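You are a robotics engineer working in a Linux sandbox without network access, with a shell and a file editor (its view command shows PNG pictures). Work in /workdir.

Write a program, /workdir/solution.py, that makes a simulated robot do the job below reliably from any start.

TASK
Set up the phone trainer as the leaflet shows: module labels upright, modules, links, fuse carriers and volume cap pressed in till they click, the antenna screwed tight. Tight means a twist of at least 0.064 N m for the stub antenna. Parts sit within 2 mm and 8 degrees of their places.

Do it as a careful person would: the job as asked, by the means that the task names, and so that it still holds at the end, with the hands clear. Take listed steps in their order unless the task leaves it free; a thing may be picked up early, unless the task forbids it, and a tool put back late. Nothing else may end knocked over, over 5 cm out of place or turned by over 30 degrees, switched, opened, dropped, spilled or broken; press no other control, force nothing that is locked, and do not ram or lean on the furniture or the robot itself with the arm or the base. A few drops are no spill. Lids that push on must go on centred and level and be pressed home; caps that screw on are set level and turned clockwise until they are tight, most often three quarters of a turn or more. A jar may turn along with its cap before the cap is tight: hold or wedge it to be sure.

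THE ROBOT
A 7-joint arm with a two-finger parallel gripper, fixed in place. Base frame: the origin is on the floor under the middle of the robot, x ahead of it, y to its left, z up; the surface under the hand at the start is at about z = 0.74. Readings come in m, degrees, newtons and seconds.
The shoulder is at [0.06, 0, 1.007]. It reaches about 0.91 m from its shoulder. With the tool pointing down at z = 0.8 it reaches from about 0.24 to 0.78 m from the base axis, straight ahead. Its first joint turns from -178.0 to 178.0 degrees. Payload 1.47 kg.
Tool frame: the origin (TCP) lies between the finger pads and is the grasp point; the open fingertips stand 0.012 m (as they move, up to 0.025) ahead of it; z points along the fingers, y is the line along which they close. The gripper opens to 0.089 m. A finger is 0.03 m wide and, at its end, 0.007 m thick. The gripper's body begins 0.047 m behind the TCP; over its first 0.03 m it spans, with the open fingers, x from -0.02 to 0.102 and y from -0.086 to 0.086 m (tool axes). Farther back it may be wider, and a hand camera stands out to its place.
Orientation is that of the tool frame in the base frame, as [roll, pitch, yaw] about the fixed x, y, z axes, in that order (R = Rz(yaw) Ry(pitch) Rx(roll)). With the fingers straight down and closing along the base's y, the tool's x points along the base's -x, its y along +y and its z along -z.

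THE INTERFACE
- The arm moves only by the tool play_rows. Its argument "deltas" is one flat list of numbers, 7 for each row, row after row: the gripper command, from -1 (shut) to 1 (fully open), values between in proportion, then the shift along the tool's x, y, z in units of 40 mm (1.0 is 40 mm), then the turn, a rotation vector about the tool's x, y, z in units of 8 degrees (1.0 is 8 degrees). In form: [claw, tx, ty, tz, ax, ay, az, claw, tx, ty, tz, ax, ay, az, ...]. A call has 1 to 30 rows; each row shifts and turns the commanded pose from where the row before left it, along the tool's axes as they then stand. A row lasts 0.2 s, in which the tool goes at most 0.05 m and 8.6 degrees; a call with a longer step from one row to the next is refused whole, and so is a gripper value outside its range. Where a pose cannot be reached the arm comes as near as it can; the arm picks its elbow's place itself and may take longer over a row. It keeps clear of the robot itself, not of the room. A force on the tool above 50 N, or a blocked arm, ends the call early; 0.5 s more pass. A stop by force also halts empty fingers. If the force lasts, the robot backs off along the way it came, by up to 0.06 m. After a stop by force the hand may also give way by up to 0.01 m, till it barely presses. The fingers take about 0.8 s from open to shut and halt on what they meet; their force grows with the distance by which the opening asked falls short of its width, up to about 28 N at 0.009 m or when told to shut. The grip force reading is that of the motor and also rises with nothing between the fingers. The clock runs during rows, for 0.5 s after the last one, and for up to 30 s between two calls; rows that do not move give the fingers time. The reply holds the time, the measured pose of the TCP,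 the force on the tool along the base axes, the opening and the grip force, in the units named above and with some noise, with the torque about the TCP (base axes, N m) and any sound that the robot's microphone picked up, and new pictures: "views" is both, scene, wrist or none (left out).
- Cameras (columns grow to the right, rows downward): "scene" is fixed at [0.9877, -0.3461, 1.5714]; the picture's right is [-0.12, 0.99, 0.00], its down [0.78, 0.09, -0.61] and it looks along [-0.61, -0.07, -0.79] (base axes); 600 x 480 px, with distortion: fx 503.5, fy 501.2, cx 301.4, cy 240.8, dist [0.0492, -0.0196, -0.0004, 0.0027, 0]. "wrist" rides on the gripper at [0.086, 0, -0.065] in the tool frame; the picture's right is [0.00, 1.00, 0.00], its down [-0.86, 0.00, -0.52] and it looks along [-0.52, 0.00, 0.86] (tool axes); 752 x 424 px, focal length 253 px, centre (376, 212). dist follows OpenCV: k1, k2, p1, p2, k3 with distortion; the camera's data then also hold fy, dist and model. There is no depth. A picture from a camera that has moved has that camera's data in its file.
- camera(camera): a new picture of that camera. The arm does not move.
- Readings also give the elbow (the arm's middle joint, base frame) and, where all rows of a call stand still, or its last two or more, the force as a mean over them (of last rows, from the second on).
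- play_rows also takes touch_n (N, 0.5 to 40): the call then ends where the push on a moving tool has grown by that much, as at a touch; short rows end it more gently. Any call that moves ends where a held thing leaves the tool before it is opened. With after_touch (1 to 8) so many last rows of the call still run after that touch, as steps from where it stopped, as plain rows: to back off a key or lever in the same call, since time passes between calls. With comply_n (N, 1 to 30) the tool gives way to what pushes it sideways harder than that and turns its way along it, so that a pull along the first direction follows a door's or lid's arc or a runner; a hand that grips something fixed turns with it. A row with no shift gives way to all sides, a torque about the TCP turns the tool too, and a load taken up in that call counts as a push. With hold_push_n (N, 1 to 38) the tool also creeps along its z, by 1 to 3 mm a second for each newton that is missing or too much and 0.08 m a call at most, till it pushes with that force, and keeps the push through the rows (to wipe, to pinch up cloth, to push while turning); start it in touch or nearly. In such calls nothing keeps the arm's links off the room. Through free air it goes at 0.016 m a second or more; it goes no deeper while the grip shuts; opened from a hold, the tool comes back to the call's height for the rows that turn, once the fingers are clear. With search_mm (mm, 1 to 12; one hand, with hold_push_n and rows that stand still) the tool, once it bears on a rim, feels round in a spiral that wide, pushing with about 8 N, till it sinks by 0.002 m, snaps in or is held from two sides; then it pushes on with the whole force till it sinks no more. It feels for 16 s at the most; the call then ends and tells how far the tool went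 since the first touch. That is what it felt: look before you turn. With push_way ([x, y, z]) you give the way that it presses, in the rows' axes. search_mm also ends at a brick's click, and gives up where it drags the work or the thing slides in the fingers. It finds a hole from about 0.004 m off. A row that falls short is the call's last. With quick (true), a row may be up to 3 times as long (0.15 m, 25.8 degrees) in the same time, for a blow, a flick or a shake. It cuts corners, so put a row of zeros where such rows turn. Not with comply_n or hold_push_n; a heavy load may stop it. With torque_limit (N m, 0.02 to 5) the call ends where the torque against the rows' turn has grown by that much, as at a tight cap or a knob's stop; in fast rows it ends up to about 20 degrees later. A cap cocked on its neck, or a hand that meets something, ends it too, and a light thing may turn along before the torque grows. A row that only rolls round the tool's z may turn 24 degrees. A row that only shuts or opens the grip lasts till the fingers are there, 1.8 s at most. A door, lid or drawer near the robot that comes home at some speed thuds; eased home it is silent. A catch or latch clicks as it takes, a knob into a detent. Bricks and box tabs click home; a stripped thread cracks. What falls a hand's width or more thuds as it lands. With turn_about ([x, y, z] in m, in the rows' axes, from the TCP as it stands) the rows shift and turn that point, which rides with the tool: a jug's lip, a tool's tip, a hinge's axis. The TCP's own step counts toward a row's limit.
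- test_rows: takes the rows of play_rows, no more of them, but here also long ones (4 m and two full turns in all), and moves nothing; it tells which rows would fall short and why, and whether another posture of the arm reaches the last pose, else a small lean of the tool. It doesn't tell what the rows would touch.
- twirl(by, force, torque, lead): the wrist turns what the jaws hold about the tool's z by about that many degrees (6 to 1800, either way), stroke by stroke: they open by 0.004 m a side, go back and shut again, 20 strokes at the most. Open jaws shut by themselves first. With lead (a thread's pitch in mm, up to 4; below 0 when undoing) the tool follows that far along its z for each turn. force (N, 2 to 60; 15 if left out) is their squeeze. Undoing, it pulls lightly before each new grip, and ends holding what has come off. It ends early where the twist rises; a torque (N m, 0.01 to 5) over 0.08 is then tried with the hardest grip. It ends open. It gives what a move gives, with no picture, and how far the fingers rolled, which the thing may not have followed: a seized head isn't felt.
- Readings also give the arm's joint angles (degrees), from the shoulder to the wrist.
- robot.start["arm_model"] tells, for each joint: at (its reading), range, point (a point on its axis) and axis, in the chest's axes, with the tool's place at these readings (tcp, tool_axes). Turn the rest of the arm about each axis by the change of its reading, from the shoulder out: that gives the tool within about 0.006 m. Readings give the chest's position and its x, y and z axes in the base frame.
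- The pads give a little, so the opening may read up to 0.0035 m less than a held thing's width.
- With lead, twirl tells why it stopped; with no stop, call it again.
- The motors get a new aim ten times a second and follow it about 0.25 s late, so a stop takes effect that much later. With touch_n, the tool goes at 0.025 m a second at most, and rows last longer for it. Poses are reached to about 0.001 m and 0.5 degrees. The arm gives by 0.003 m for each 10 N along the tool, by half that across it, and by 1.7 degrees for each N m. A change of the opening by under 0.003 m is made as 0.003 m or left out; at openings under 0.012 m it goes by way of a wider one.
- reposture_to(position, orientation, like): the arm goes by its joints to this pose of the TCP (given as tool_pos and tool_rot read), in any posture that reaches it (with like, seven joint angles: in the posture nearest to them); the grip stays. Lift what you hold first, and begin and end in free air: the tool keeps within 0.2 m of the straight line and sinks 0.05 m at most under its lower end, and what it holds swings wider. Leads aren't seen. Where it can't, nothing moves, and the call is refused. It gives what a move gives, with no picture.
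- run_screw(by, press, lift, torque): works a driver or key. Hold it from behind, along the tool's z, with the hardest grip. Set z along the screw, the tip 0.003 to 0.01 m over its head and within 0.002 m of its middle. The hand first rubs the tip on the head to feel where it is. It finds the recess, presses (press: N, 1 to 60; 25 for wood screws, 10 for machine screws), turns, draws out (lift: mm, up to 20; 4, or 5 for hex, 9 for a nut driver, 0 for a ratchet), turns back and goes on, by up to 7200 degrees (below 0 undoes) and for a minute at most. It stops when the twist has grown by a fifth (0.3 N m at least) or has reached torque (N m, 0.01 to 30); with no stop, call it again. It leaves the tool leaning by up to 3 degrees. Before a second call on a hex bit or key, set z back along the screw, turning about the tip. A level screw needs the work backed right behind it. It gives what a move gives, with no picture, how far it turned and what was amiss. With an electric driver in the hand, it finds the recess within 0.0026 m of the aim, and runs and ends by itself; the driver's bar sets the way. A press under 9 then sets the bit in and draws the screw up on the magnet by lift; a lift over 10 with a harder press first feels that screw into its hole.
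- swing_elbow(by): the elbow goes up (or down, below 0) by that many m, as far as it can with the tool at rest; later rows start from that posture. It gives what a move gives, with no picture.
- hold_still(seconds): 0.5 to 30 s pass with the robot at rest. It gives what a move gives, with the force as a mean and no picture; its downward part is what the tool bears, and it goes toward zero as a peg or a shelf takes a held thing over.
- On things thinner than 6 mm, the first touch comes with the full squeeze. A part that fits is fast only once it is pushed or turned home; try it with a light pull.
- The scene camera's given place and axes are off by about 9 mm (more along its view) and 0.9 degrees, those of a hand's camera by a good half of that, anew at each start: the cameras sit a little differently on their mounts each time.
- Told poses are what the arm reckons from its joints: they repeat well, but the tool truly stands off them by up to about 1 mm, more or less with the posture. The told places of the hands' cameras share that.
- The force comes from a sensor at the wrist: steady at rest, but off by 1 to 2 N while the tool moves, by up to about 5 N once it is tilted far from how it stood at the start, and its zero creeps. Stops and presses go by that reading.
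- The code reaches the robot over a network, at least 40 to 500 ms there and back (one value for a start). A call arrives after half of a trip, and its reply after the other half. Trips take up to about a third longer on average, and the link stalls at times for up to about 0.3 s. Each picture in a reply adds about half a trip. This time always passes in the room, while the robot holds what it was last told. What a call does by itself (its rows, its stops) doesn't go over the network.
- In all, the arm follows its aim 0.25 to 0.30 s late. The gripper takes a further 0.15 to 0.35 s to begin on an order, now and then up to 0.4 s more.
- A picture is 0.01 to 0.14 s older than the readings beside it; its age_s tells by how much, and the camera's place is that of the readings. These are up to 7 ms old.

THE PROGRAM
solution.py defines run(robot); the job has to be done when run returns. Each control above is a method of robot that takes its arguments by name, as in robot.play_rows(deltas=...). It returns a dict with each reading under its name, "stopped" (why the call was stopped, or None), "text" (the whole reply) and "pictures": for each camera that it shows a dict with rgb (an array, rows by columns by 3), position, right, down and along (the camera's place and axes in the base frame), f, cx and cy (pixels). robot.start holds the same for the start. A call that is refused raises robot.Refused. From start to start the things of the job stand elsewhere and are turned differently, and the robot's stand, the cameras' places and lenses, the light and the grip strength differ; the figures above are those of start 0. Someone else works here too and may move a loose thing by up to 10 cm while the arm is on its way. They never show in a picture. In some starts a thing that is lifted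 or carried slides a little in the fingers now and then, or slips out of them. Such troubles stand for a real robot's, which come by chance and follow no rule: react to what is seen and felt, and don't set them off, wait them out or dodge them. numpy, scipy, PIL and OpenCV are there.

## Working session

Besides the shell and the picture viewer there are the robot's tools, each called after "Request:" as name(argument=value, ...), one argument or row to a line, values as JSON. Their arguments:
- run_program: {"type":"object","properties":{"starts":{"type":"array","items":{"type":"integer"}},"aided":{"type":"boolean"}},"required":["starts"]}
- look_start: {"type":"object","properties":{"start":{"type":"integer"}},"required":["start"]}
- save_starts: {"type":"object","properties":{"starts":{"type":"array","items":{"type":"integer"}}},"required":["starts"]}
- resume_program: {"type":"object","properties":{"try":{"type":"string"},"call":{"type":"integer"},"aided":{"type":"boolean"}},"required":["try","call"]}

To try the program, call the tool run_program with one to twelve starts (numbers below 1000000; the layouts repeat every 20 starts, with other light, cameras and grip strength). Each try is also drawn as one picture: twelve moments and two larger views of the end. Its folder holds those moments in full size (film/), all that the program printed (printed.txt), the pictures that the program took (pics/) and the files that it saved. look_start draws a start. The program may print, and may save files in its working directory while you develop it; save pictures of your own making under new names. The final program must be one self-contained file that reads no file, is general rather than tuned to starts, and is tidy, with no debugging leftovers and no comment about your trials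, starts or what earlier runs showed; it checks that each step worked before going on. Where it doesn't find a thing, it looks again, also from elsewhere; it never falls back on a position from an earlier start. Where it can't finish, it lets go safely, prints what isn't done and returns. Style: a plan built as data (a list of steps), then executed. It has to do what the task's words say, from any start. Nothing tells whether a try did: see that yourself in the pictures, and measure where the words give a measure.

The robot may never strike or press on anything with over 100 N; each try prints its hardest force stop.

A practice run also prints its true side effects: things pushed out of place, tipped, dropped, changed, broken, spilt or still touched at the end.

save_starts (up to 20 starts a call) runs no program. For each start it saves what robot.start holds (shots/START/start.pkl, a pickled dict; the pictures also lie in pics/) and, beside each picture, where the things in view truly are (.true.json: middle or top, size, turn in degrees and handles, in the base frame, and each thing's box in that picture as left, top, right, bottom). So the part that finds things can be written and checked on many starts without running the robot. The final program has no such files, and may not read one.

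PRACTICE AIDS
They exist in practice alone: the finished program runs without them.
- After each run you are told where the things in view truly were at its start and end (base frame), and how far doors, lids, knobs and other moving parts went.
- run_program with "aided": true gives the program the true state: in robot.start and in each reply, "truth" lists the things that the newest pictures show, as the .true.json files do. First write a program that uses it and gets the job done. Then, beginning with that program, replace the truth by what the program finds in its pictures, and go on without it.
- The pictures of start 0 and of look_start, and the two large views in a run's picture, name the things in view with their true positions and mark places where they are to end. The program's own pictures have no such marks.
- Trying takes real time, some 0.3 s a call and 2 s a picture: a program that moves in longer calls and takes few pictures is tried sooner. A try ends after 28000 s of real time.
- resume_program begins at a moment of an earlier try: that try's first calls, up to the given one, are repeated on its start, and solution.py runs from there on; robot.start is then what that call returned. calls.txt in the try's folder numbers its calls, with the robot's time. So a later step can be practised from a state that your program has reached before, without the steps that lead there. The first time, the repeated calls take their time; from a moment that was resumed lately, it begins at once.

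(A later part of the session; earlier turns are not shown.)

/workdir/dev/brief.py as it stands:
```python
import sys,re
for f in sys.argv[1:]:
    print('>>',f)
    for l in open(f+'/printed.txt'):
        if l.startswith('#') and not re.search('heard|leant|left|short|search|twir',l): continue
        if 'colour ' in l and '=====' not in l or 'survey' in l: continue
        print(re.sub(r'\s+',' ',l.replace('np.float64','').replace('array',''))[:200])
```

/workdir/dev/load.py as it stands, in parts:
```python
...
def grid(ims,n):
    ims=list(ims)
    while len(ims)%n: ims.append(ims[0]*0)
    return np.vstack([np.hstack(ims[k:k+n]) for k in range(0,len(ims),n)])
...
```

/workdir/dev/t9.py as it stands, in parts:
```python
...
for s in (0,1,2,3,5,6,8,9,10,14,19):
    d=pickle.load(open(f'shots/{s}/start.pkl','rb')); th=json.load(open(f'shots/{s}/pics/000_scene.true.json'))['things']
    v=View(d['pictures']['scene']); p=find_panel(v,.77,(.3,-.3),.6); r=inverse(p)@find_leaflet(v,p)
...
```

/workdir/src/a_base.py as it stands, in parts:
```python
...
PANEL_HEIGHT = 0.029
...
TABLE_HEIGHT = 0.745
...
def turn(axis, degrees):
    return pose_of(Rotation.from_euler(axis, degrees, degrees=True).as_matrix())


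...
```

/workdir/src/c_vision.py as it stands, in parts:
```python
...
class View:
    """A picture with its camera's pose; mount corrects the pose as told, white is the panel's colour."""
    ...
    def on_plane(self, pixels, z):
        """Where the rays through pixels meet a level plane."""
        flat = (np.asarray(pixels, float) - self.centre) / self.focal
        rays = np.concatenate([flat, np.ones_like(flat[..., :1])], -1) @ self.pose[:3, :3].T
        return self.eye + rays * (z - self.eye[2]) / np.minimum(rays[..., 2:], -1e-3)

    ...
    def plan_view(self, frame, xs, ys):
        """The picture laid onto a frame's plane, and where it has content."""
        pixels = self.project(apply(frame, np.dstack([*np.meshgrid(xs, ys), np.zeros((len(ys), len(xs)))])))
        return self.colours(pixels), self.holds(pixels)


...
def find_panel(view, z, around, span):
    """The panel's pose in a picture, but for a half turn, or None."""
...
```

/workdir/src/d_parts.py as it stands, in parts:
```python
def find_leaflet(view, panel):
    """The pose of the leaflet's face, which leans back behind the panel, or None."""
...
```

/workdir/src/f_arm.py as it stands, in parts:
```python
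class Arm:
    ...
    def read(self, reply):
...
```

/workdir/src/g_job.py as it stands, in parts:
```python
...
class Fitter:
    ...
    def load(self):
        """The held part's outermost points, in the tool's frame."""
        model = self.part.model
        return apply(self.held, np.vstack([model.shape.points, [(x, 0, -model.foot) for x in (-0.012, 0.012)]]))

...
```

```bash
cd /workdir && cat src/g_job.py
```

```text
# ---------------------------------------------------------------- the bench

def hand_pose(x, y, z, yaw, lean):
    """The tool pointing down. At yaw 0 it closes along y, the camera toward x; lean tips the hand away from the camera."""
    return level((x, y, z), yaw) @ turn("x", 180) @ turn("y", lean)


FIRST_LOOKS = [hand_pose(0, 0.04, 0.16, -90, 15), hand_pose(0, 0.03, 0.22, -90, 20), hand_pose(0.03, 0, 0.2, 0, 20)]
CALIBRATION_LOOKS = [hand_pose(0, -0.03, 0.086, -90, 25), hand_pose(0, 0.05, 0.086, -90, -15),
                     hand_pose(-0.03, 0, 0.106, 180, 0), hand_pose(0.03, 0, 0.086, 0, 25)]
SURVEYS = [
    [hand_pose(0.29, 0.095, 0.15, -90, 20), hand_pose(-0.32, 0.095, 0.15, -90, 20)],
    [hand_pose(-0.27, 0.03, 0.11, 0, 5), hand_pose(0.27, 0.03, 0.11, 0, 5)],
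    [hand_pose(0.42, 0.1, 0.13, -90, 20), hand_pose(0.22, -0.04, 0.13, -90, 25), hand_pose(0, -0.04, 0.13, -90, 25),
     hand_pose(-0.22, -0.02, 0.13, -90, 25), hand_pose(-0.42, 0.14, 0.13, -90, 20)],
]
PANEL_BODY = box((-0.168, 0.168), (-0.116, 0.116), (-PANEL_HEIGHT, 0))
NO_LOAD = np.zeros((0, 3))


class Bench:
    """What is known of the panel, the leaflet and the parts, and the looking that keeps it so."""

    def __init__(self, robot):
        self.robot, self.arm = robot, Arm(robot)
        self.mount, self.white, self.panel = np.eye(4), np.full(3, 200.0), None
        self.loose, self.nests, self.mounted = [], [], {}

    def seat(self, step, panel=None):
        """The pose in which a step's part is to end."""
        return (self.panel if panel is None else panel) @ shift(*step.place, KINDS[step.kind].seat)

    def standing(self):
        return self.loose + [Part(step.kind, step.colour, self.seat(step)) for step in self.mounted]

    def floor(self):
        """The height above which the hand and its load pass over everything but the leaflet."""
        tops = [part.pose[2, 3] + part.model.top for part in self.standing()]
        return max([self.panel[2, 3] + 0.024] + tops) + 0.012

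    def go(self, goal, *then, load=NO_LOAD):
        """Travels to a pose, in a posture that also suits the poses that are to follow."""
        posture, room = self.arm.chain.posture(goal, *then)
        if room < MIN_ROOM:
            raise Trouble("a place is out of the arm's reach")
        self.arm.travel(goal, posture, self.floor(), load)

    def view(self, but=None):
        """The hand camera's view, with the fingers and the known things as what may hide others."""
        view = View(self.arm.snapshot(), self.mount, self.white)
        view.blockers = [(box(*limits), self.arm.pose) for limits in hand_boxes(self.arm.width)[:-1]]
        view.blockers += [(PANEL_BODY, self.panel)]
        view.blockers += [blocker for part in self.standing() if part is not but for blocker in part.blockers()]
        return view

    def open_up(self):
        """Finds the panel and the leaflet, calibrates the hand camera and looks for the parts."""
        self.find_furniture()
        views = [self.find_panel_by_hand(0.07)]
        for look in CALIBRATION_LOOKS:
            self.go(self.panel @ look)
            views.append(self.view())
        sightings = [find_sockets(view, self.panel, 0.007) for view in views]
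        if sum(len(points) >= 8 for points, _ in sightings) < 3:
            raise Trouble("too few sockets show to calibrate the camera")
        self.mount, self.panel, miss = calibrate(views, sightings, self.panel)
        note("calibrated", six_of(self.mount) * 1e3, self.panel[:3, 3] * 1e3, yaw_of(self.panel), miss, [len(p) for p, _ in sightings])
        if miss > 0.3:
            raise Trouble("the camera's calibration does not fit")
        self.place_leaflet()
        self.white = np.median(views[0].colours(views[0].project(apply(self.panel, SOCKETS + (0, 0.01, 0)))), 0) / PANEL_TINT
        self.survey(SURVEYS[0])

    def find_furniture(self):
        """The panel and the leaflet, roughly, from the scene camera; the hand rises out of the way between looks."""
        picture = self.robot.start["pictures"]["scene"]
        for _ in range(3):
            view = View(picture)
            panel = find_panel(view, TABLE_HEIGHT + PANEL_HEIGHT, view.on_plane(view.centre, TABLE_HEIGHT), 0.6)
            for half_turn in (0, 180) if panel is not None else ():
                self.panel = panel @ turn("z", half_turn)
                leaflet = find_leaflet(view, self.panel)
                if leaflet is not None:
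                    self.leaflet = inverse(self.panel) @ leaflet
                    note("leaflet", apply(self.leaflet, (0, -0.15, 0)) * 1e3)
                    return self.place_leaflet()
            self.arm.move(raised(self.arm.pose, 0.08))
            picture = self.robot.camera(camera="scene")["pictures"]["scene"]
        raise Trouble("the panel and its leaflet are not in sight")

    def place_leaflet(self):
        xs, ys = (np.linspace(-size / 2, size / 2, count) for size, count in zip(LEAFLET_FACE, (36, 14)))
        self.arm.chain.obstacle = apply(self.panel @ self.leaflet, [(x, y, 0) for x in xs for y in ys])

    def find_panel_by_hand(self, span, load=NO_LOAD):
        """Looks at the whole panel from above; gives the view in which it was found."""
        for look in FIRST_LOOKS:
            self.go(self.panel @ look, load=load)
            view = self.view()
            view.blockers = view.blockers[:6]
            found = find_panel(view, self.panel[2, 3], self.panel[:3, 3], span)
            if found is not None:
                self.panel = min((found, found @ turn("z", 180)), key=lambda pose: angle(pose, self.panel))
                return view
        raise Trouble("the hand camera does not find the panel")

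    def track_panel(self, view):
        """The panel's pose as this view shows it, or None if it is no longer where it was."""
        anchors = find_sockets(view, self.panel, 0.004)
        panel, support = fit_shape(view, PANEL, self.panel, (0.002, 0.002, 0.0007, 0.15, 0.15, 0.5), (4, 2, 1.5), anchors=anchors)
        note("panel", six_of(inverse(self.panel) @ panel) * 1e3, round(support, 2), len(anchors[0]))
        if support < 0.45:
            return None
        self.panel = level((*panel[:2, 3], self.panel[2, 3]), yaw_of(panel))
        return panel

    def ground(self, position):
        """A frame on the mat, turned like the panel."""
        return level((*position[:2], self.panel[2, 3] - PANEL_HEIGHT), yaw_of(self.panel))

    def survey(self, looks):
        """Looks for loose parts from some poses and notes those that are new."""
        for look in looks:
            try:
                self.go(self.panel @ look)
            except Trouble:
                continue
            known, self.loose = self.loose, []
            view = self.view()
            middle = view.on_plane(view.centre, self.panel[2, 3])
            self.loose = find_parts(view, self.ground(middle), (0.22, 0.2))
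            self.loose += [old for old in known if all(distance(old.pose, new.pose) > 0.015 for new in self.loose)]
            note("survey", *(f"{p.colour} {p.kind[:4]} {(inverse(self.panel) @ p.pose)[:2, 3] * 1e3} {p.support:.2f};" for p in self.loose))


# ---------------------------------------------------------------- the steps

Grip = namedtuple("Grip", "pose width cost")


def grips_of(model):
    """Ways to hold an upright part, the simplest first; the poses are the tool's in the part's frame."""
    grips = []
    square = model.repeat == 360
    for yaw, cost in zip((0, -90, 180, 90), (6, 0, 9, 12) if square else (0, 20, 4, 24) if model.repeat else (0, 6, 9, 12)):
        width = model.sides[yaw % 180 == 0]
        for lean in (0, 10, 15, 20, 25, 30, 35, 40, -15):
            slant = np.radians(abs(lean))
            depth = model.depth - 0.009 * np.cos(slant) - 0.015 * np.sin(slant)
            pose = hand_pose(0, 0, model.top - depth, yaw, lean) @ shift(0, 0, 0.009 - fingertip(width))
            grips.append(Grip(pose, width, 0.001 * (cost + 0.4 * abs(lean))))
    return sorted(grips, key=lambda grip: grip.cost)


class Fitter:
    """Takes the plan's steps, one part after the other."""

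    def __init__(self, bench):
        self.bench, self.arm = bench, bench.arm
        self.part, self.held = None, None

    def do(self, step):
        part = self.choose(step)
        target = self.bench.seat(step)
        grip = self.plan_grip(part, target)
        if grip is None:
            nest, grip = self.plan_regrip(part, target)
            self.pick(part, grip)
            self.park(nest)
            part = self.bench.loose[-1]
            grip = self.plan_grip(part, target)
        self.pick(part, grip)
        self.insert(step)
        if step.kind == "antenna":
            self.screw(step)
        else:
            self.press(step)

    def choose(self, step):
        """The loose part for a step; the hand looks further afield till it has seen one."""
        for looks in [[]] + SURVEYS[::-1][1:] + SURVEYS[-1:]:
            self.bench.survey(looks)
            parts = [part for part in self.bench.loose if (part.kind, part.colour) == (step.kind, step.colour)]
            if parts:
                return min(parts, key=lambda part: distance(part.pose, self.bench.panel))
        raise Trouble("it is not to be found")

    def aligned(self, part, pose):
        """Of the poses in which a part looks the same, the one turned most like the panel."""
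        off = (yaw_of(self.bench.panel) - yaw_of(pose) + 180) % 360 - 180
        repeat = part.model.repeat
        return pose @ turn("z", 0 if repeat == 360 else repeat * round(off / repeat) if repeat else off)

    def room(self, part, pose, grip):
        """How freely the arm holds a part at a pose; below 0 the hand would touch something."""
        tool = pose @ grip.pose
        others = [apply(other.pose, other.model.shape.points) for other in self.bench.standing() if other is not part]
        rim = apply(self.bench.panel, outline(0.336, 0.232, 0.003, 0.0, spacing=0.004))
        points = apply(inverse(tool), np.vstack(others + [rim]))
        if min(box_gap(points, limits) for limits in hand_boxes(grip.width + 2 * CLEARANCE)) < 0.002:
            return -1.0
        return self.arm.chain.posture(tool, raised(tool, 0.06))[1]

    def plan_grip(self, part, target):
        """The best grip that suits both where a part stands and its target, or None."""
        part.pose = self.aligned(part, part.pose)
        best, best_merit = None, -np.inf
        for grip in grips_of(part.model):
            if AMPLE_ROOM - grip.cost <= best_merit:
                break
            room = self.room(part, part.pose, grip)
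            if room >= MIN_ROOM:
                room = min(room, self.room(part, target, grip), AMPLE_ROOM)
            if room >= MIN_ROOM and room - grip.cost > best_merit:
                best, best_merit = grip, room - grip.cost
        return best

    def plan_regrip(self, part, target):
        """An empty nest from which a part can be taken anew, and the grip that gets it there."""
        for kind, nest in sorted(self.bench.nests, key=lambda nest: distance(nest[1], self.arm.pose)):
            if KINDS[kind].sides == part.model.sides:
                grip = self.plan_grip(part, nest)
                if grip and self.plan_grip(Part(part.kind, part.colour, nest), target):
                    return nest, grip
        raise Trouble("no grip suits both the part and its place")

    def sight(self, part):
        """Measures a standing part anew; False if it is gone or is not what it seemed."""
        view = self.bench.view(but=part)
        found = find_parts(view, self.bench.ground(part.pose[:3, 3]), (0.012, 0.012),
                           ["link" if part.kind == "fuse carrier" else part.kind])
        note("sight", *(f"{p.colour} {p.kind} {(inverse(part.pose) @ p.pose)[:3, 3] * 1e3} {p.support:.2f}" for p in found))
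        if not found:
            self.bench.loose.remove(part)
            return False
        same = (found[0].kind, found[0].colour) == (part.kind, part.colour)
        part.kind, part.colour = found[0].kind, found[0].colour
        part.pose = self.aligned(part, found[0].pose)
        return same

    def pick(self, part, grip):
        """Grips a standing part, lifts it out of its nest and notes how it sits in the fingers."""
        bench, arm = self.bench, self.arm
        above = bench.floor() + 0.003 - arm.lowest(part.pose @ grip.pose, NO_LOAD)
        bench.go(raised(part.pose @ grip.pose, above), part.pose @ grip.pose)
        arm.set_opening(grip.width + 2 * CLEARANCE, look=True)
        if not self.sight(part):
            raise Trouble("the part is not where it was seen")
        tool = level(part.pose[:3, 3], yaw_of(part.pose)) @ grip.pose
        if not arm.move(raised(tool, 0.025), tool, still=1, look=True, touch_n=6):
            raise Trouble("the fingers met something on the way down")
        seen = settle(bench.view(but=part), part.kind, part.pose, (3, 2, 1.5))
        note("around", None if seen is None else ((inverse(part.pose) @ seen.pose)[:3, 3] * 1e3, seen.support), (inverse(tool) @ arm.pose)[:3, 3] * 1e3)
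        if seen is None or distance(seen.pose, part.pose) > 0.003:
            raise Trouble("the part is not between the fingers")
        arm.set_opening(0.0, look=True)
        if not -0.004 < arm.width - grip.width < 0.003:
            raise Trouble("the fingers did not close on the part")
        bench.loose.remove(part)
        if part.model.foot:
            bench.nests.append((part.kind, level(seen.pose[:3, 3], yaw_of(seen.pose))))
        pose = fit_shape(bench.view(), part.model.shape, seen.pose, (0.0007, 0.0007, 0.0001, 0.5, 0.5, 1), (3, 2, 1.5))[0]
        note("gripped", six_of(inverse(seen.pose) @ pose) * 1e3, (inverse(bench.panel) @ pose)[:3, 3] * 1e3, (inverse(arm.pose) @ pose)[:3, 3] * 1e3)
        self.part, self.held = part, inverse(arm.pose) @ pose
        arm.move(raised(arm.pose, 0.014), raised(arm.pose, above + 0.02), step=0.02)

    def load(self):
        """The held part's outermost points, in the tool's frame."""
        model = self.part.model
        return apply(self.held, np.vstack([model.shape.points, [(x, 0, -model.foot) for x in (-0.012, 0.012)]]))

    def track_held(self, view):
        """Checks how the part sits in the fingers, and notes it anew if it has slid."""
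        shape, old = self.part.model.shape, self.arm.pose @ self.held
        pose, support = fit_shape(view, shape, old, (0.001, 0.0007, 0.001, 0.5, 2, 0.5), (4, 2.5, 1.5, 1.5), frame=self.arm.pose)
        moved = np.linalg.norm(view.project(apply(pose, shape.points)) - view.project(apply(old, shape.points)), axis=1).mean()
        note("held", six_of(inverse(old) @ pose) * 1e3, round(support, 2), "px", round(moved, 2), self.arm.width)
        if support < 0.3 or self.arm.width < 0.006:
            raise Trouble("the part has slipped")
        if moved > 1.3:
            self.held = inverse(self.arm.pose) @ pose
        view.blockers += [(hull, pose) for hull in shape.hulls]

    def tool_for(self, pose):
        return pose @ inverse(self.held)

    def carry(self, target):
        """Brings the held part over a target, its foot just above everything that stands."""
        above = self.bench.floor() + 0.003 - self.arm.lowest(self.tool_for(target), self.load())
        self.bench.go(raised(self.tool_for(target), above), self.tool_for(target), load=self.load())

    def park(self, nest):
        """Stands the held part in an empty nest."""
        arm, part = self.arm, self.part
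        self.carry(nest)
        arm.move(self.tool_for(raised(nest, 0.018)), still=1, look=True, step=0.02)
        self.track_held(self.bench.view())
        arm.move(self.tool_for(raised(nest, 0.013)), self.tool_for(raised(nest, -0.002)), touch_n=4)
        part.pose = arm.pose @ self.held
        note("parked", (inverse(nest) @ part.pose)[:3, 3] * 1e3)
        if part.pose[2, 3] - nest[2, 3] > 0.003:
            raise Trouble("the part does not go into the nest")
        self.bench.nests = [other for other in self.bench.nests if other[1] is not nest]
        self.bench.loose.append(part)
        self.release()

    def release(self):
        self.arm.set_opening(self.arm.width + 2 * CLEARANCE)
        self.part, self.held = None, None

    def aim_at(self, step):
        """Looks at the held part and the panel; gives the part's seat as seen from here."""
        view = self.bench.view()
        self.track_held(view)
        panel = self.bench.track_panel(view)
        if panel is None:
            raise Trouble("the panel is not where it was")
        return self.bench.seat(step, panel)

    def insert(self, step):
        """Sets the held part onto its place, with a light touch."""
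        arm, model = self.arm, self.part.model
        entry = model.entry + model.foot - model.seat
        self.carry(self.bench.seat(step))
        seat = self.aim_at(step)
        if not arm.move(self.tool_for(raised(seat, entry + 0.007)), still=2, look=True, touch_n=6):
            raise Trouble("the part met something on the way down")
        seat = self.aim_at(step)
        self.clicks, arm.free_force = arm.clicks, arm.force
        arm.move(self.tool_for(raised(seat, entry + 0.003)), self.tool_for(raised(seat, -0.002)), touch_n=5)
        off = inverse(seat) @ arm.pose @ self.held
        note("inserted", six_of(off) * 1e3)
        if step.kind != "antenna" and off[2, 3] > entry - 0.0015:
            arm.move(still=5, hold_push_n=9, search_mm=4, push_way=(-arm.pose[2, :3]).tolist())
            off = inverse(seat) @ arm.pose @ self.held
            note("searched", six_of(off) * 1e3)
            if off[2, 3] > entry - 0.0015:
                raise Trouble("the part does not go in")
        self.seat = seat
        self.home = self.tool_for(seat)

    def press(self, step):
        """Pushes the part home in the fingers; if that is not enough, with the fingertips on its top."""
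        bench, arm, model = self.bench, self.arm, self.part.model
        clicked = arm.clicks > self.clicks or arm.push(17, self.home[2, 3] - 0.002)
        note("home", step.kind, clicked, six_of(inverse(self.seat) @ arm.pose @ self.held) * 1e3)
        self.release()
        bench.mounted[step] = clicked
        if not clicked:
            tool = bench.seat(step) @ hand_pose(0, 0, model.top + fingertip(0), -90 if step.kind == "module" else 0, 0)
            arm.move(raised(arm.pose, 0.035))
            arm.opening = 0.0
            arm.move(raised(tool, 0.018), still=3)
            arm.free_force = arm.force
            arm.move(raised(tool, -0.002), touch_n=4)
            bench.mounted[step] = arm.clicks > self.clicks or arm.push(38, tool[2, 3] - 0.003)
        arm.move(raised(arm.pose, 0.035))
        if not bench.mounted[step]:
            raise Trouble("it did not click")

    def screw(self, step):
        arm = self.arm
        for _ in range(4):
            arm.read(self.bench.robot.twirl(by=720, force=20, torque=0.1, lead=0.7))
            if "rose to the torque" in arm.text:
                break
        self.bench.mounted[step] = True
        self.release()
        arm.move(raised(arm.pose, 0.05))


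def run(robot):
    bench = Bench(robot)
    fitter = Fitter(bench)
    bench.open_up()
    for step in PLAN:
        note("=====", step)
        try:
            fitter.do(step)
        except Trouble as trouble:
            print("TROUBLE", step, trouble)
            robot.camera(camera="scene")
            robot.camera(camera="wrist")
            return
    bench.go(bench.panel @ FIRST_LOOKS[0])
    bench.view()
```

```bash
cd /workdir && ls runs && python dev/brief.py runs/010_start3 | head -230
```

```text
002_start1
003_start3
004_start3
005_start3
006_start3
007_start3
008_start3
009_start3
010_start3
>> runs/010_start3
 . leaflet [ 14.65 181.82 -28.18] 
 . calibrated [ 2.28 0.56 -1.87 -6.6 3.14 10.78] [ 414.34 -483.95 774.81] 44.84802646292028 0.03843861182775754 [38, 27, 28, 33, 30] 
 . ===== Step(number=2, kind='module', colour='orange', place=(-0.126, 0.062)) 
 . sight orange module [-0.14 0.51 0.19] 0.88 
 . around (([ 0.25, -0.34, 0.4 ]), (0.7747252747252747)) [-0.18 0.16 1.01] 
 . gripped [-0.6 0.29 0.03 0.97 -1.2 -1.4 ] [-272.95 8.81 -17.39] [ 0.2 0.31 26.27] 
 . held [ -0.03 -1.19 0.01 -29.6 -3.4 0.61] 0.76 px 1.41 0.036 
 . panel [-0.32 -0.88 0.23 0.38 1.62 0.44] 1.0 22 
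 . held [ 0.14 -0.35 1.03 -6.44 -1.59 0.7 ] 0.77 px 1.42 0.036 
 . panel [0.1 0.34 0.21 0.09 1.47 0.23] 1.0 14 
 . inserted [-1.14 -0.14 12.3 6.2 -0.06 -3.65] 
#25 play t45 [-125.9 60.2 33. ] F [0.3 0.1 5.6] w 0.036 J [-66 32 -1 100 0 50 -22] search_mm the tool went since the first touch: [0.0014, -0.0008, -0.0057] stopped in row 5: it sank and bears again, 
 . searched [-0.32 -2.15 6.51 -0.78 1.72 -0.11] 
#30 play t52 [-125.7 61. 28.4] F [-0.4 -0.4 13.7] w 0.036 J [-66 32 -2 101 0 48 -22] heard: snap 
 . home module True [-0.26 -1.72 2.01 -6.01 5.22 -0.01] 
 . ===== Step(number=2, kind='module', colour='green', place=(-0.042, 0.062)) 
 . sight green module [-0.49 -0.21 -0.04] 0.83 
 . around (([ 0.03, -0.09, 0.36]), (0.7832824054687888)) [ 0.85 -0.25 -0.34] 
 . gripped [ 0.04 -0. 0. -0.29 1.71 -3.93] [-400.34 89.2 -17.8 ] [-3.38 0.27 29.75] 
 . held [ 0.11 -0.24 -0.61 -29.64 1.78 -0.81] 0.78 px 1.01 0.036 
 . panel [-0.08 0.27 0. 0.62 0.58 -0.9 ] 1.0 26 
 . held [ 0.01 -0.58 0.18 -31.16 0.69 1.94] 0.75 px 0.8 0.036 
 . panel [-0.1 0.03 0.24 0.88 0.38 -0.08] 0.91 21 
 . inserted [-0.37 -0.08 10.18 1.47 -1.14 -2.8 ] 
#43 play t90 [-42.9 63.6 36.2] F [1.2 1.5 7.7] w 0.036 J [-59 21 -1 120 8 29 -22] search_mm the tool went since the first touch: [-0.0007, 0.0002, -0.0045] 
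 . searched [ -0.66 -0.08 5.2 -12.49 -9.72 7.46] 
 . home module False [ -0.82 0.36 5.34 -26.42 -18.33 12.6 ] 
#56 play t107 [-40.1 62.9 49. ] F [-0.2 -4.6 19.5] w 0.0 J [-56 24 -4 111 2 44 -15] heard: snap 
 . ===== Step(number=2, kind='module', colour='red', place=(0.042, 0.062)) 
 . sight red module [ 0.03 -0.18 0.12] 0.99 
 . around (([ 0.09, -0.14, 0.21]), (0.9558823529411765)) [-0.41 -0.34 0.4 ] 
 . gripped [-0.06 -0.04 0. 0.59 -0.22 -2.9 ] [-335.86 -71.34 -17.79] [-12.55 0.3 30.11] 
 . held [ 0.06 0.04 0.31 0.52 -0.03 -1.82] 0.79 px 0.23 0.036 
 . parked [-0.79 0.14 -0.86] 
 . sight red module [ 0.28 -0.13 0.35] 0.88 
 . around (([-0.12, -0.46, 0.32]), (0.7472527472527473)) [ 0.28 0.53 -0.1 ] 
 . gripped [-0. 0.28 0.03 -0.55 -1.21 4.39] [-272.57 8.51 -17.58] [-0.27 0.13 27.76] 
 . held [ 0.8 -0.76 0.55 -25.65 0.87 0.27] 0.78 px 1.96 0.036 
 . panel [ 0.34 0.08 0.07 1.43 -0.38 0.71] 1.0 23 
 . held [-0.33 -0.35 0.03 -1.89 -0.11 -0.91] 0.8 px 0.87 0.036 
 . panel [-0.11 0.03 0.06 1.29 -0.41 -0.39] 1.0 17 
 . inserted [ 0.36 -1.16 6.61 4.14 -0.8 2.08] 
#84 play t156 [41.8 60.9 29.7] F [ 0.6 -0.5 13. ] w 0.036 J [-51 25 1 112 0 44 -5] heard: snap 
 . home module True [ 0.17 -0.79 1.61 -2.85 0.92 2.13] 
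 . ===== Step(number=2, kind='module', colour='blue', place=(0.126, 0.062)) 
 . sight blue module [-0.01 0.24 0.06] 0.95 
 . around (([-0.09, -0.18, 0.23]), (0.7747252747252747)) [ 0.79 -0.21 -0.57] 
 . gripped [ -0.05 -0.31 0.01 -0. 2.66 -14.46] [-272.5 88.6 -17.77] [-0.4 0.16 28.15] 
 . held [-0.42 -0.19 0.29 8.48 1.23 -2.33] 0.72 px 0.92 0.036 
 . panel [ 0.13 0.59 -0.02 1.28 -1.2 -0.19] 1.0 15 
 . held [-0.17 -0.6 0.65 11.46 1.67 -2.13] 0.65 px 0.59 0.036 
 . panel [-0.01 -0.15 0.07 0.82 -0.48 -0.19] 1.0 10 
 . inserted [ 0.12 0.08 10.05 -1.61 -0.5 -0.35] 
#97 play t188 [126.1 63.1 33.1] F [-0.1 0.1 7.3] w 0.036 J [-40 22 -1 116 1 39 2] search_mm the tool went since the first touch: [-0.0012, 0.0011, -0.0038] stopped in row 5: it sank and bears again, o
 . searched [ -0.26 0.65 3.96 -41.74 -2.44 3.21] 
 . home module False [ -0.21 0.65 3.86 -41.73 -4.19 3.25] 
#111 play t206 [127.2 62.3 48.8] F [ 0.3 -1.8 15.5] w 0.0 J [-39 22 -2 114 1 43 3] heard: snap 
 . ===== Step(number=3, kind='module', colour='teal', place=(-0.126, 0.0)) 
 . sight teal module [ 0.09 0.1 -0.02] 0.89 
 . around (([-0.04, -0.42, 0.45]), (0.8131868131868132)) [0.24 0.57 0.49] 
 . gripped [-0.62 0.3 0.02 -0.65 0.36 -8.34] [-337.09 8.16 -17.57] [-2.96 0.17 29.09] 
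 . held [ 0.12 0.33 -1.11 4.29 1.63 -0.2 ] 0.69 px 1.05 0.036 
 . panel [-0.25 -0.96 -0.16 -0.83 0.86 0.09] 1.0 22 
 . held [ 0.43 -0.45 0.42 5.2 1.19 -1.29] 0.7 px 1.08 0.036 
 . panel [ 0.16 -0.22 0.34 -0.4 0.8 -0.42] 0.78 16 
 . inserted [-0.52 0. 10.18 -4.29 5.58 -5.94] 
#123 play t235 [-126. 3.1 35.2] F [-0.2 -0.5 7.6] w 0.036 J [-66 34 0 101 8 34 -28] search_mm the tool went since the first touch: [-0.0013, 0.0016, -0.0052] stopped in row 5: it sank and bears again,
 . searched [ -0.38 0.36 4.9 -47.96 3.76 2.97] 
 . home module False [ -0.17 0.57 4.8 -47.96 3.76 2.97] 
#139 play t258 [-125.5 -0.2 48.5] F [-0.5 -2.8 15.4] w 0.0 J [-62 39 -4 86 3 54 -22] heard: snap 
 . ===== Step(number=3, kind='module', colour='yellow', place=(-0.042, 0.0)) 
 . sight yellow module [0.23 0.1 0.03] 0.88 
 . around (([ 0.3 , -0.12, 0.26]), (0.8453038674033149)) [-0.04 -0.53 0.47] 
 . gripped [-0.04 -0.09 0. 0.97 -0.03 1.24] [-271.94 -70.72 -17.63] [-5.77 0.16 30.28] 
 . held [ 0.39 -0.44 -0.48 -0.3 1.58 -0.62] 0.76 px 1.59 0.036 
 . panel [-0.02 0.32 0.35 -0.7 -0.23 0.47] 0.99 19 
 . held [-0.45 0.51 0.68 0.77 0.83 -2.77] 0.76 px 1.87 0.036 
 . panel [-0.02 0.21 0.37 0.02 -0.42 0.05] 1.0 19 
 . inserted [-0.39 -0.22 10.1 -1.2 -0.75 -3.12] 
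#151 play t290 [-42.6 6.7 36.4] F [1. 0.5 7.8] w 0.036 J [-62 26 4 118 17 13 -29] search_mm the tool went since the first touch: [-0.0018, 0.0016, -0.0039] stopped in row 5: it sank and bears again, o
 . searched [ -0.68 0.59 5.33 -58.81 -5.47 -1.16] 
 . home module False [ -0.47 0.47 5.54 -60.56 -5.41 -2.9 ] 
#169 play t314 [-41.2 0.4 48.4] F [ 0. -1.9 21.3] w 0.0 J [-53 34 -6 94 4 50 -15] heard: snap 
 . ===== Step(number=3, kind='module', colour='purple', place=(0.042, 0.0)) 
 . sight purple module [-0.01 0.2 -0.23] 0.90 
 . around (([0.12, 0.41, 0.05]), (0.6797550183534622)) [0.06 0.54 0.45] 
 . gripped [-0.34 -0.02 0.01 0.84 -2.64 4.65] [-336.54 89.35 -18.22] [-0.42 -0.2 27.11] 
 . held [ -0.22 -1.36 1.06 -24.96 0.87 -1.39] 0.67 px 0.9 0.036 
 . panel [ 0.31 0.27 0.23 0.23 -0.96 -0.12] 0.81 20 
 . held [ 0.13 -1.06 0.78 -21.11 0.14 2.74] 0.6 px 0.74 0.036 
 . panel [-0.02 0.39 -0.1 1.09 -0.86 0.3 ] 0.98 14 
 . inserted [-0.44 0.5 9.84 -4.6 -1.81 -0.54] 
#181 play t349 [42.6 2.3 33.3] F [-0. 0.7 7.3] w 0.036 J [-48 32 -2 102 1 43 -6] search_mm the tool went since the first touch: [-0.0011, 0.0023, -0.0045] stopped in row 5: it sank and bears again, or
 . searched [ 0.19 0.99 5.46 -62.2 8.58 2.71] 
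 . home module False [ 0.19 0.99 5.46 -62.2 8.58 2.71] 
#200 play t375 [42.6 1.5 48.6] F [-0. -2.2 25.4] w 0.0 J [-48 32 -2 98 2 48 -5] heard: snap 
 . ===== Step(number=3, kind='module', colour='white', place=(0.126, 0.0)) 
 . sight white module [ 0.08 -0.35 0.2 ] 0.85 
 . around (([ 0.17, -0.01, 0.65]), (0.7944444444444444)) [-1.04 0.72 -0.01] 
 . gripped [-0.41 0.11 0.03 -3.01 -1.08 -3.56] [-400.94 8.09 -17.09] [-8.58 -0.45 30.7 ] 
 . held [-0.03 0.06 0.04 -7.1 1.35 -1.56] 0.76 px 0.31 0.036 
 . panel [ 0.33 -0.03 0.2 1.14 -2.89 0.6 ] 1.0 14 
 . held [ -0.34 -0.08 -0.87 -25.89 1.2 -1.18] 0.62 px 0.99 0.036 
 . panel [-0.19 -0.1 0.25 -0.88 -2.07 0.34] 1.0 9 
 . inserted [ 0.35 0.25 10.06 -2.95 -1.47 5.7 ] 
#214 play t412 [125.3 10.2 36.4] F [0.8 0.7 7.9] w 0.036 J [-90 35 44 120 -93 15 76] search_mm the tool went since the first touch: [-0.003, 0.0012, -0.0045] stopped in row 5: it sank and bears again,
 . searched [ -0.07 0.57 4.78 -71.06 -26.64 0.47] 
 . home module False [ -0.07 0.71 4.78 -71.06 -26.64 0.47] 
#230 play t433 [126.5 1.8 48.9] F [-0.2 -3.1 20.7] w 0.0 J [-85 47 56 96 -44 60 30] heard: snap 
 . ===== Step(number=4, kind='link', colour='black', place=(-0.084, 0.062)) 
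 . sight black link [-0.5 -0.68 -0.09] 0.91 
 . around (([-0.11, -0.08, 0.05]), (0.7538067109636638)) [0.4 0.52 0.17] 
 . gripped [ 0.06 -0.1 0. 0.18 -0.57 -1.42] [216.33 115.28 -18.08] [-0.39 -0.39 29.66] 
 . held [ 0.43 0.19 -0.16 -0.12 -5.22 0.79] 0.59 px 0.93 0.0121 
 . panel [-0.56 -0.71 0.55 -1.29 0.17 -0.08] 1.0 13 
 . held [-0.03 -0.56 0.14 1.53 0.12 1.9 ] 0.66 px 1.25 0.0121 
 . panel [-0.16 -0.12 0.28 -1.58 1. -0.56] 1.0 11 
 . inserted [-0.13 -0.05 1.15 -0.01 -3.78 6.97] 
#248 play t461 [-83.9 61.5 30.8] F [-0.4 -1.1 18.1] w 0.0121 J [ -62 28 -1 108 0 43 -110] heard: snap 
 . home link True [-0.44 0.06 0.05 -3.55 -0.35 8.73] 
 . ===== Step(number=4, kind='link', colour='black', place=(0.0, 0.062)) 
 . sight black link [ 0.04 0.04 -0.03] 0.92 
 . around (([-0.16, 0.1 , 0.11]), (0.8339831084738606)) [ 0.33 -0.26 0.43] 
 . gripped [-0. -0.02 0. -0.06 0.35 1.01] [277.47 -69.25 -17.97] [ 0.13 0.09 29.55] 
 . held [ 0.2 0.28 0.02 -1.29 -8.4 -0.91] 0.49 px 0.68 0.0121 
 . panel [ 0.37 0.5 0.22 -1.15 -0.88 0.07] 1.0 17 
 . held [ 0.3 -0.05 -0.02 -1.26 -2.18 -0.69] 0.65 px 0.46 0.0121 
 . panel [-0.29 -0.11 0.26 -1.38 0.66 0.02] 1.0 12 
 . inserted [-0.56 -0.57 1.25 4.39 2.57 5.1 ] 
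 . home link False [-0.49 -0.21 1.25 4.39 2.57 5.1 ] 
#276 play t504 [ 0.3 62.1 46.4] F [ 0.5 -0. 27.2] w 0.0 J [ -53 23 -2 113 2 43 -101] heard: snap 
 . ===== Step(number=4, kind='link', colour='black', place=(0.084, 0.062)) 
 . sight black link [-0.25 0.26 -0.1 ] 0.90 
 . around (([-0.21, -0.1 , 0.06]), (0.8803664128287978)) [-0.02 0.47 -0.1 ] 
 . gripped [ 0.04 0.25 0. -1.95 -0.43 -7.79] [336.98 54.89 -18.05] [-0.2 -0.47 30.04] 
 . held [ 0.31 -0.07 -0.11 1.34 -2.99 1.28] 0.56 px 0.63 0.0121 
 . panel [ 0.25 0.25 0.4 -1.98 -0.76 0.75] 1.0 10 
 . held [-0.04 -0.13 0.06 0.57 0.98 0.82] 0.67 px 0.32 0.0121 
 . panel [-0.14 0.16 0.37 -2.29 -0.07 -1.06] 1.0 6 
 . inserted [-0.38 -0.06 1.21 0.76 -1.09 -3.23] 
#291 play t529 [84.1 61.6 31.2] F [-0.2 0.1 15.6] w 0.0121 J [-45 24 -1 114 0 41 -91] heard: snap 
 . home link True [-0.38 0.03 0.11 -0.99 -1.1 -6.71] 
 . ===== Step(number=4, kind='link', colour='black', place=(-0.084, 0.0)) 
 . sight black link [-0.37 0.01 -0.05] 0.90 
 . around (([ 0.02, -0.23, -0.02]), (0.8545845120367797)) [ 0.16 -0.58 -0.18] 
 . gripped [-0.13 0.33 0. -2.02 -1.81 -0.75] [336.72 116.54 -18.1 ] [-0.14 0.18 30.39] 
 . held [ 0.06 0.17 0.36 -1.63 0.28 0.4 ] 0.59 px 0.62 0.0121 
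 . panel [ 0.24 -0.75 0.26 -2.13 0.09 0.86] 1.0 11 
 . held [-0.08 -0.1 0.05 -0.22 0.08 0.02] 0.6 px 0.3 0.0121 
 . panel [ 0. -0.04 0.13 -2.75 0.1 -0.54] 1.0 7 
 . inserted [ 0.11 -0.15 1.36 0.72 -2.29 -1.75] 
#308 play t556 [-83.4 -0.8 31.2] F [ 0.2 -1.9 16.3] w 0.0121 J [ -61 38 0 90 0 50 -107] heard: snap 
 . home link True [-0.15 -0.66 -0.14 -4.52 -0.59 3.54] 
 . ===== Step(number=4, kind='link', colour='black', place=(0.0, 0.0)) 
 . sight black link [-0.01 0.2 -0.07] 0.89 
 . around (([-0.02, 0.07, 0.07]), (0.8774860058582348)) [-0.65 -0.53 -0.11] 
 . gripped [-0.01 0.43 0. -1.37 -1.69 5.68] [276.73 55.19 -18.04] [ 0.63 0.09 30.03] 
 . held [ -0.66 -0.03 0.75 -1.33 -26.76 -0.15] 0.49 px 2.66 0.0121 
 . panel [-0.22 0.36 0.28 -1.59 -0.23 0.55] 1.0 12 
 . held [ 0.48 -0.19 -0.56 0.29 22.95 1.52] 0.68 px 2.04 0.0121 
 . panel [ 0.19 -0.15 0.4 -2.37 0.25 -0.36] 1.0 9 
 . inserted [-0.39 -0.82 1.45 0.35 1.46 3.8 ] 
#328 play t586 [-0.1 -0.6 31.3] F [ 0.4 0.7 14.9] w 0.0121 J [-53 35 0 96 -1 48 -99] heard: snap 
 . home link True [-0.29 -0.45 0.26 -1.36 -2.05 3.81] 
 . ===== Step(number=4, kind='link', colour='black', place=(0.084, 0.0)) 
 . sight 
TROUBLE Step(number=4, kind='link', colour='black', place=(0.084, 0.0)) the part is not where it was seen 
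```

View /workdir/start0/pics/000_scene.png

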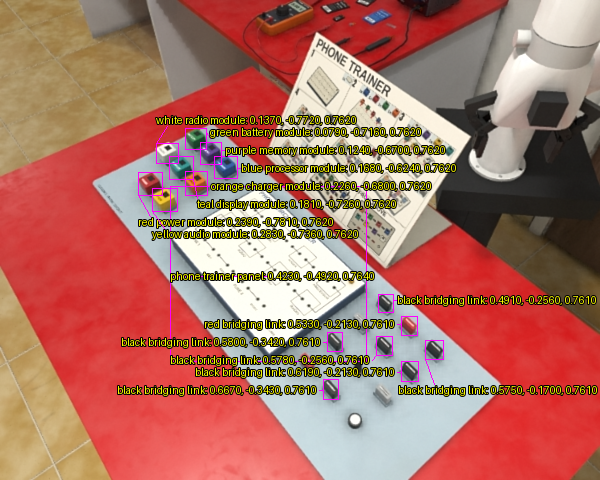

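```bash
cd /workdir && cat > dev/leaf.py <<'E'
exec(open('/workdir/dev/load.py').read())
ims=[]
for s in range(20):
    st=pickle.load(open(f'shots/{s}/start.pkl','rb'))
    view=View(st['pictures']['scene'])
    panel=find_panel(view, TABLE_HEIGHT + PANEL_HEIGHT, view.on_plane(view.centre, TABLE_HEIGHT), 0.6)
    for h in (0,180):
        p=panel@turn('z',h); l=find_leaflet(view,p)
        if l is not None: break
    rgb,_=view.plan_view(l,np.arange(-.21,.21,.001),np.arange(.15,-.15,-.001))
    im=np.clip(rgb/np.percentile(rgb,90,axis=(0,1))*235,0,255).astype('u1')[:,:,::-1].copy()
    cv2.putText(im,str(s),(380,20),0,.6,(0,0,255),2)
    ims.append(im)
cv2.imwrite('dev/leaf_all.png',grid(ims,4))
cv2.imwrite('dev/leaf_mean.png',cv2.resize(np.mean(ims,0).astype('u1'),None,fx=2,fy=2,interpolation=cv2.INTER_CUBIC))
E
python dev/leaf.py; ls dev; ls shots/3 shots/3/pics
```

```text
a.png
b.png
brief.py
bundle0.py
cal3.pkl
cal3b.pkl
cmd.py
dims.py
dims2.py
kin.py
kin2.py
leaf.py
leaf0.png
leaf1.png
leaf2.png
leaf_all.png
leaf_mean.png
lib0.py
lib1.py
load.py
m_scene0.png
m_scene12.png
m_scene18.png
m_scene6.png
m_wrist0.png
m_wrist12.png
m_wrist18.png
m_wrist6.png
t1.py
t10.py
t2.py
t3.py
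t4.py
t5.py
t6.py
t7.py
t8.py
t9.py
tri0.py
vis0.py
z1.py
z2.py
shots/3:
pics
start.pkl

shots/3/pics:
000_scene.json
000_scene.png
000_scene.true.json
000_wrist.json
000_wrist.png
000_wrist.true.json
```

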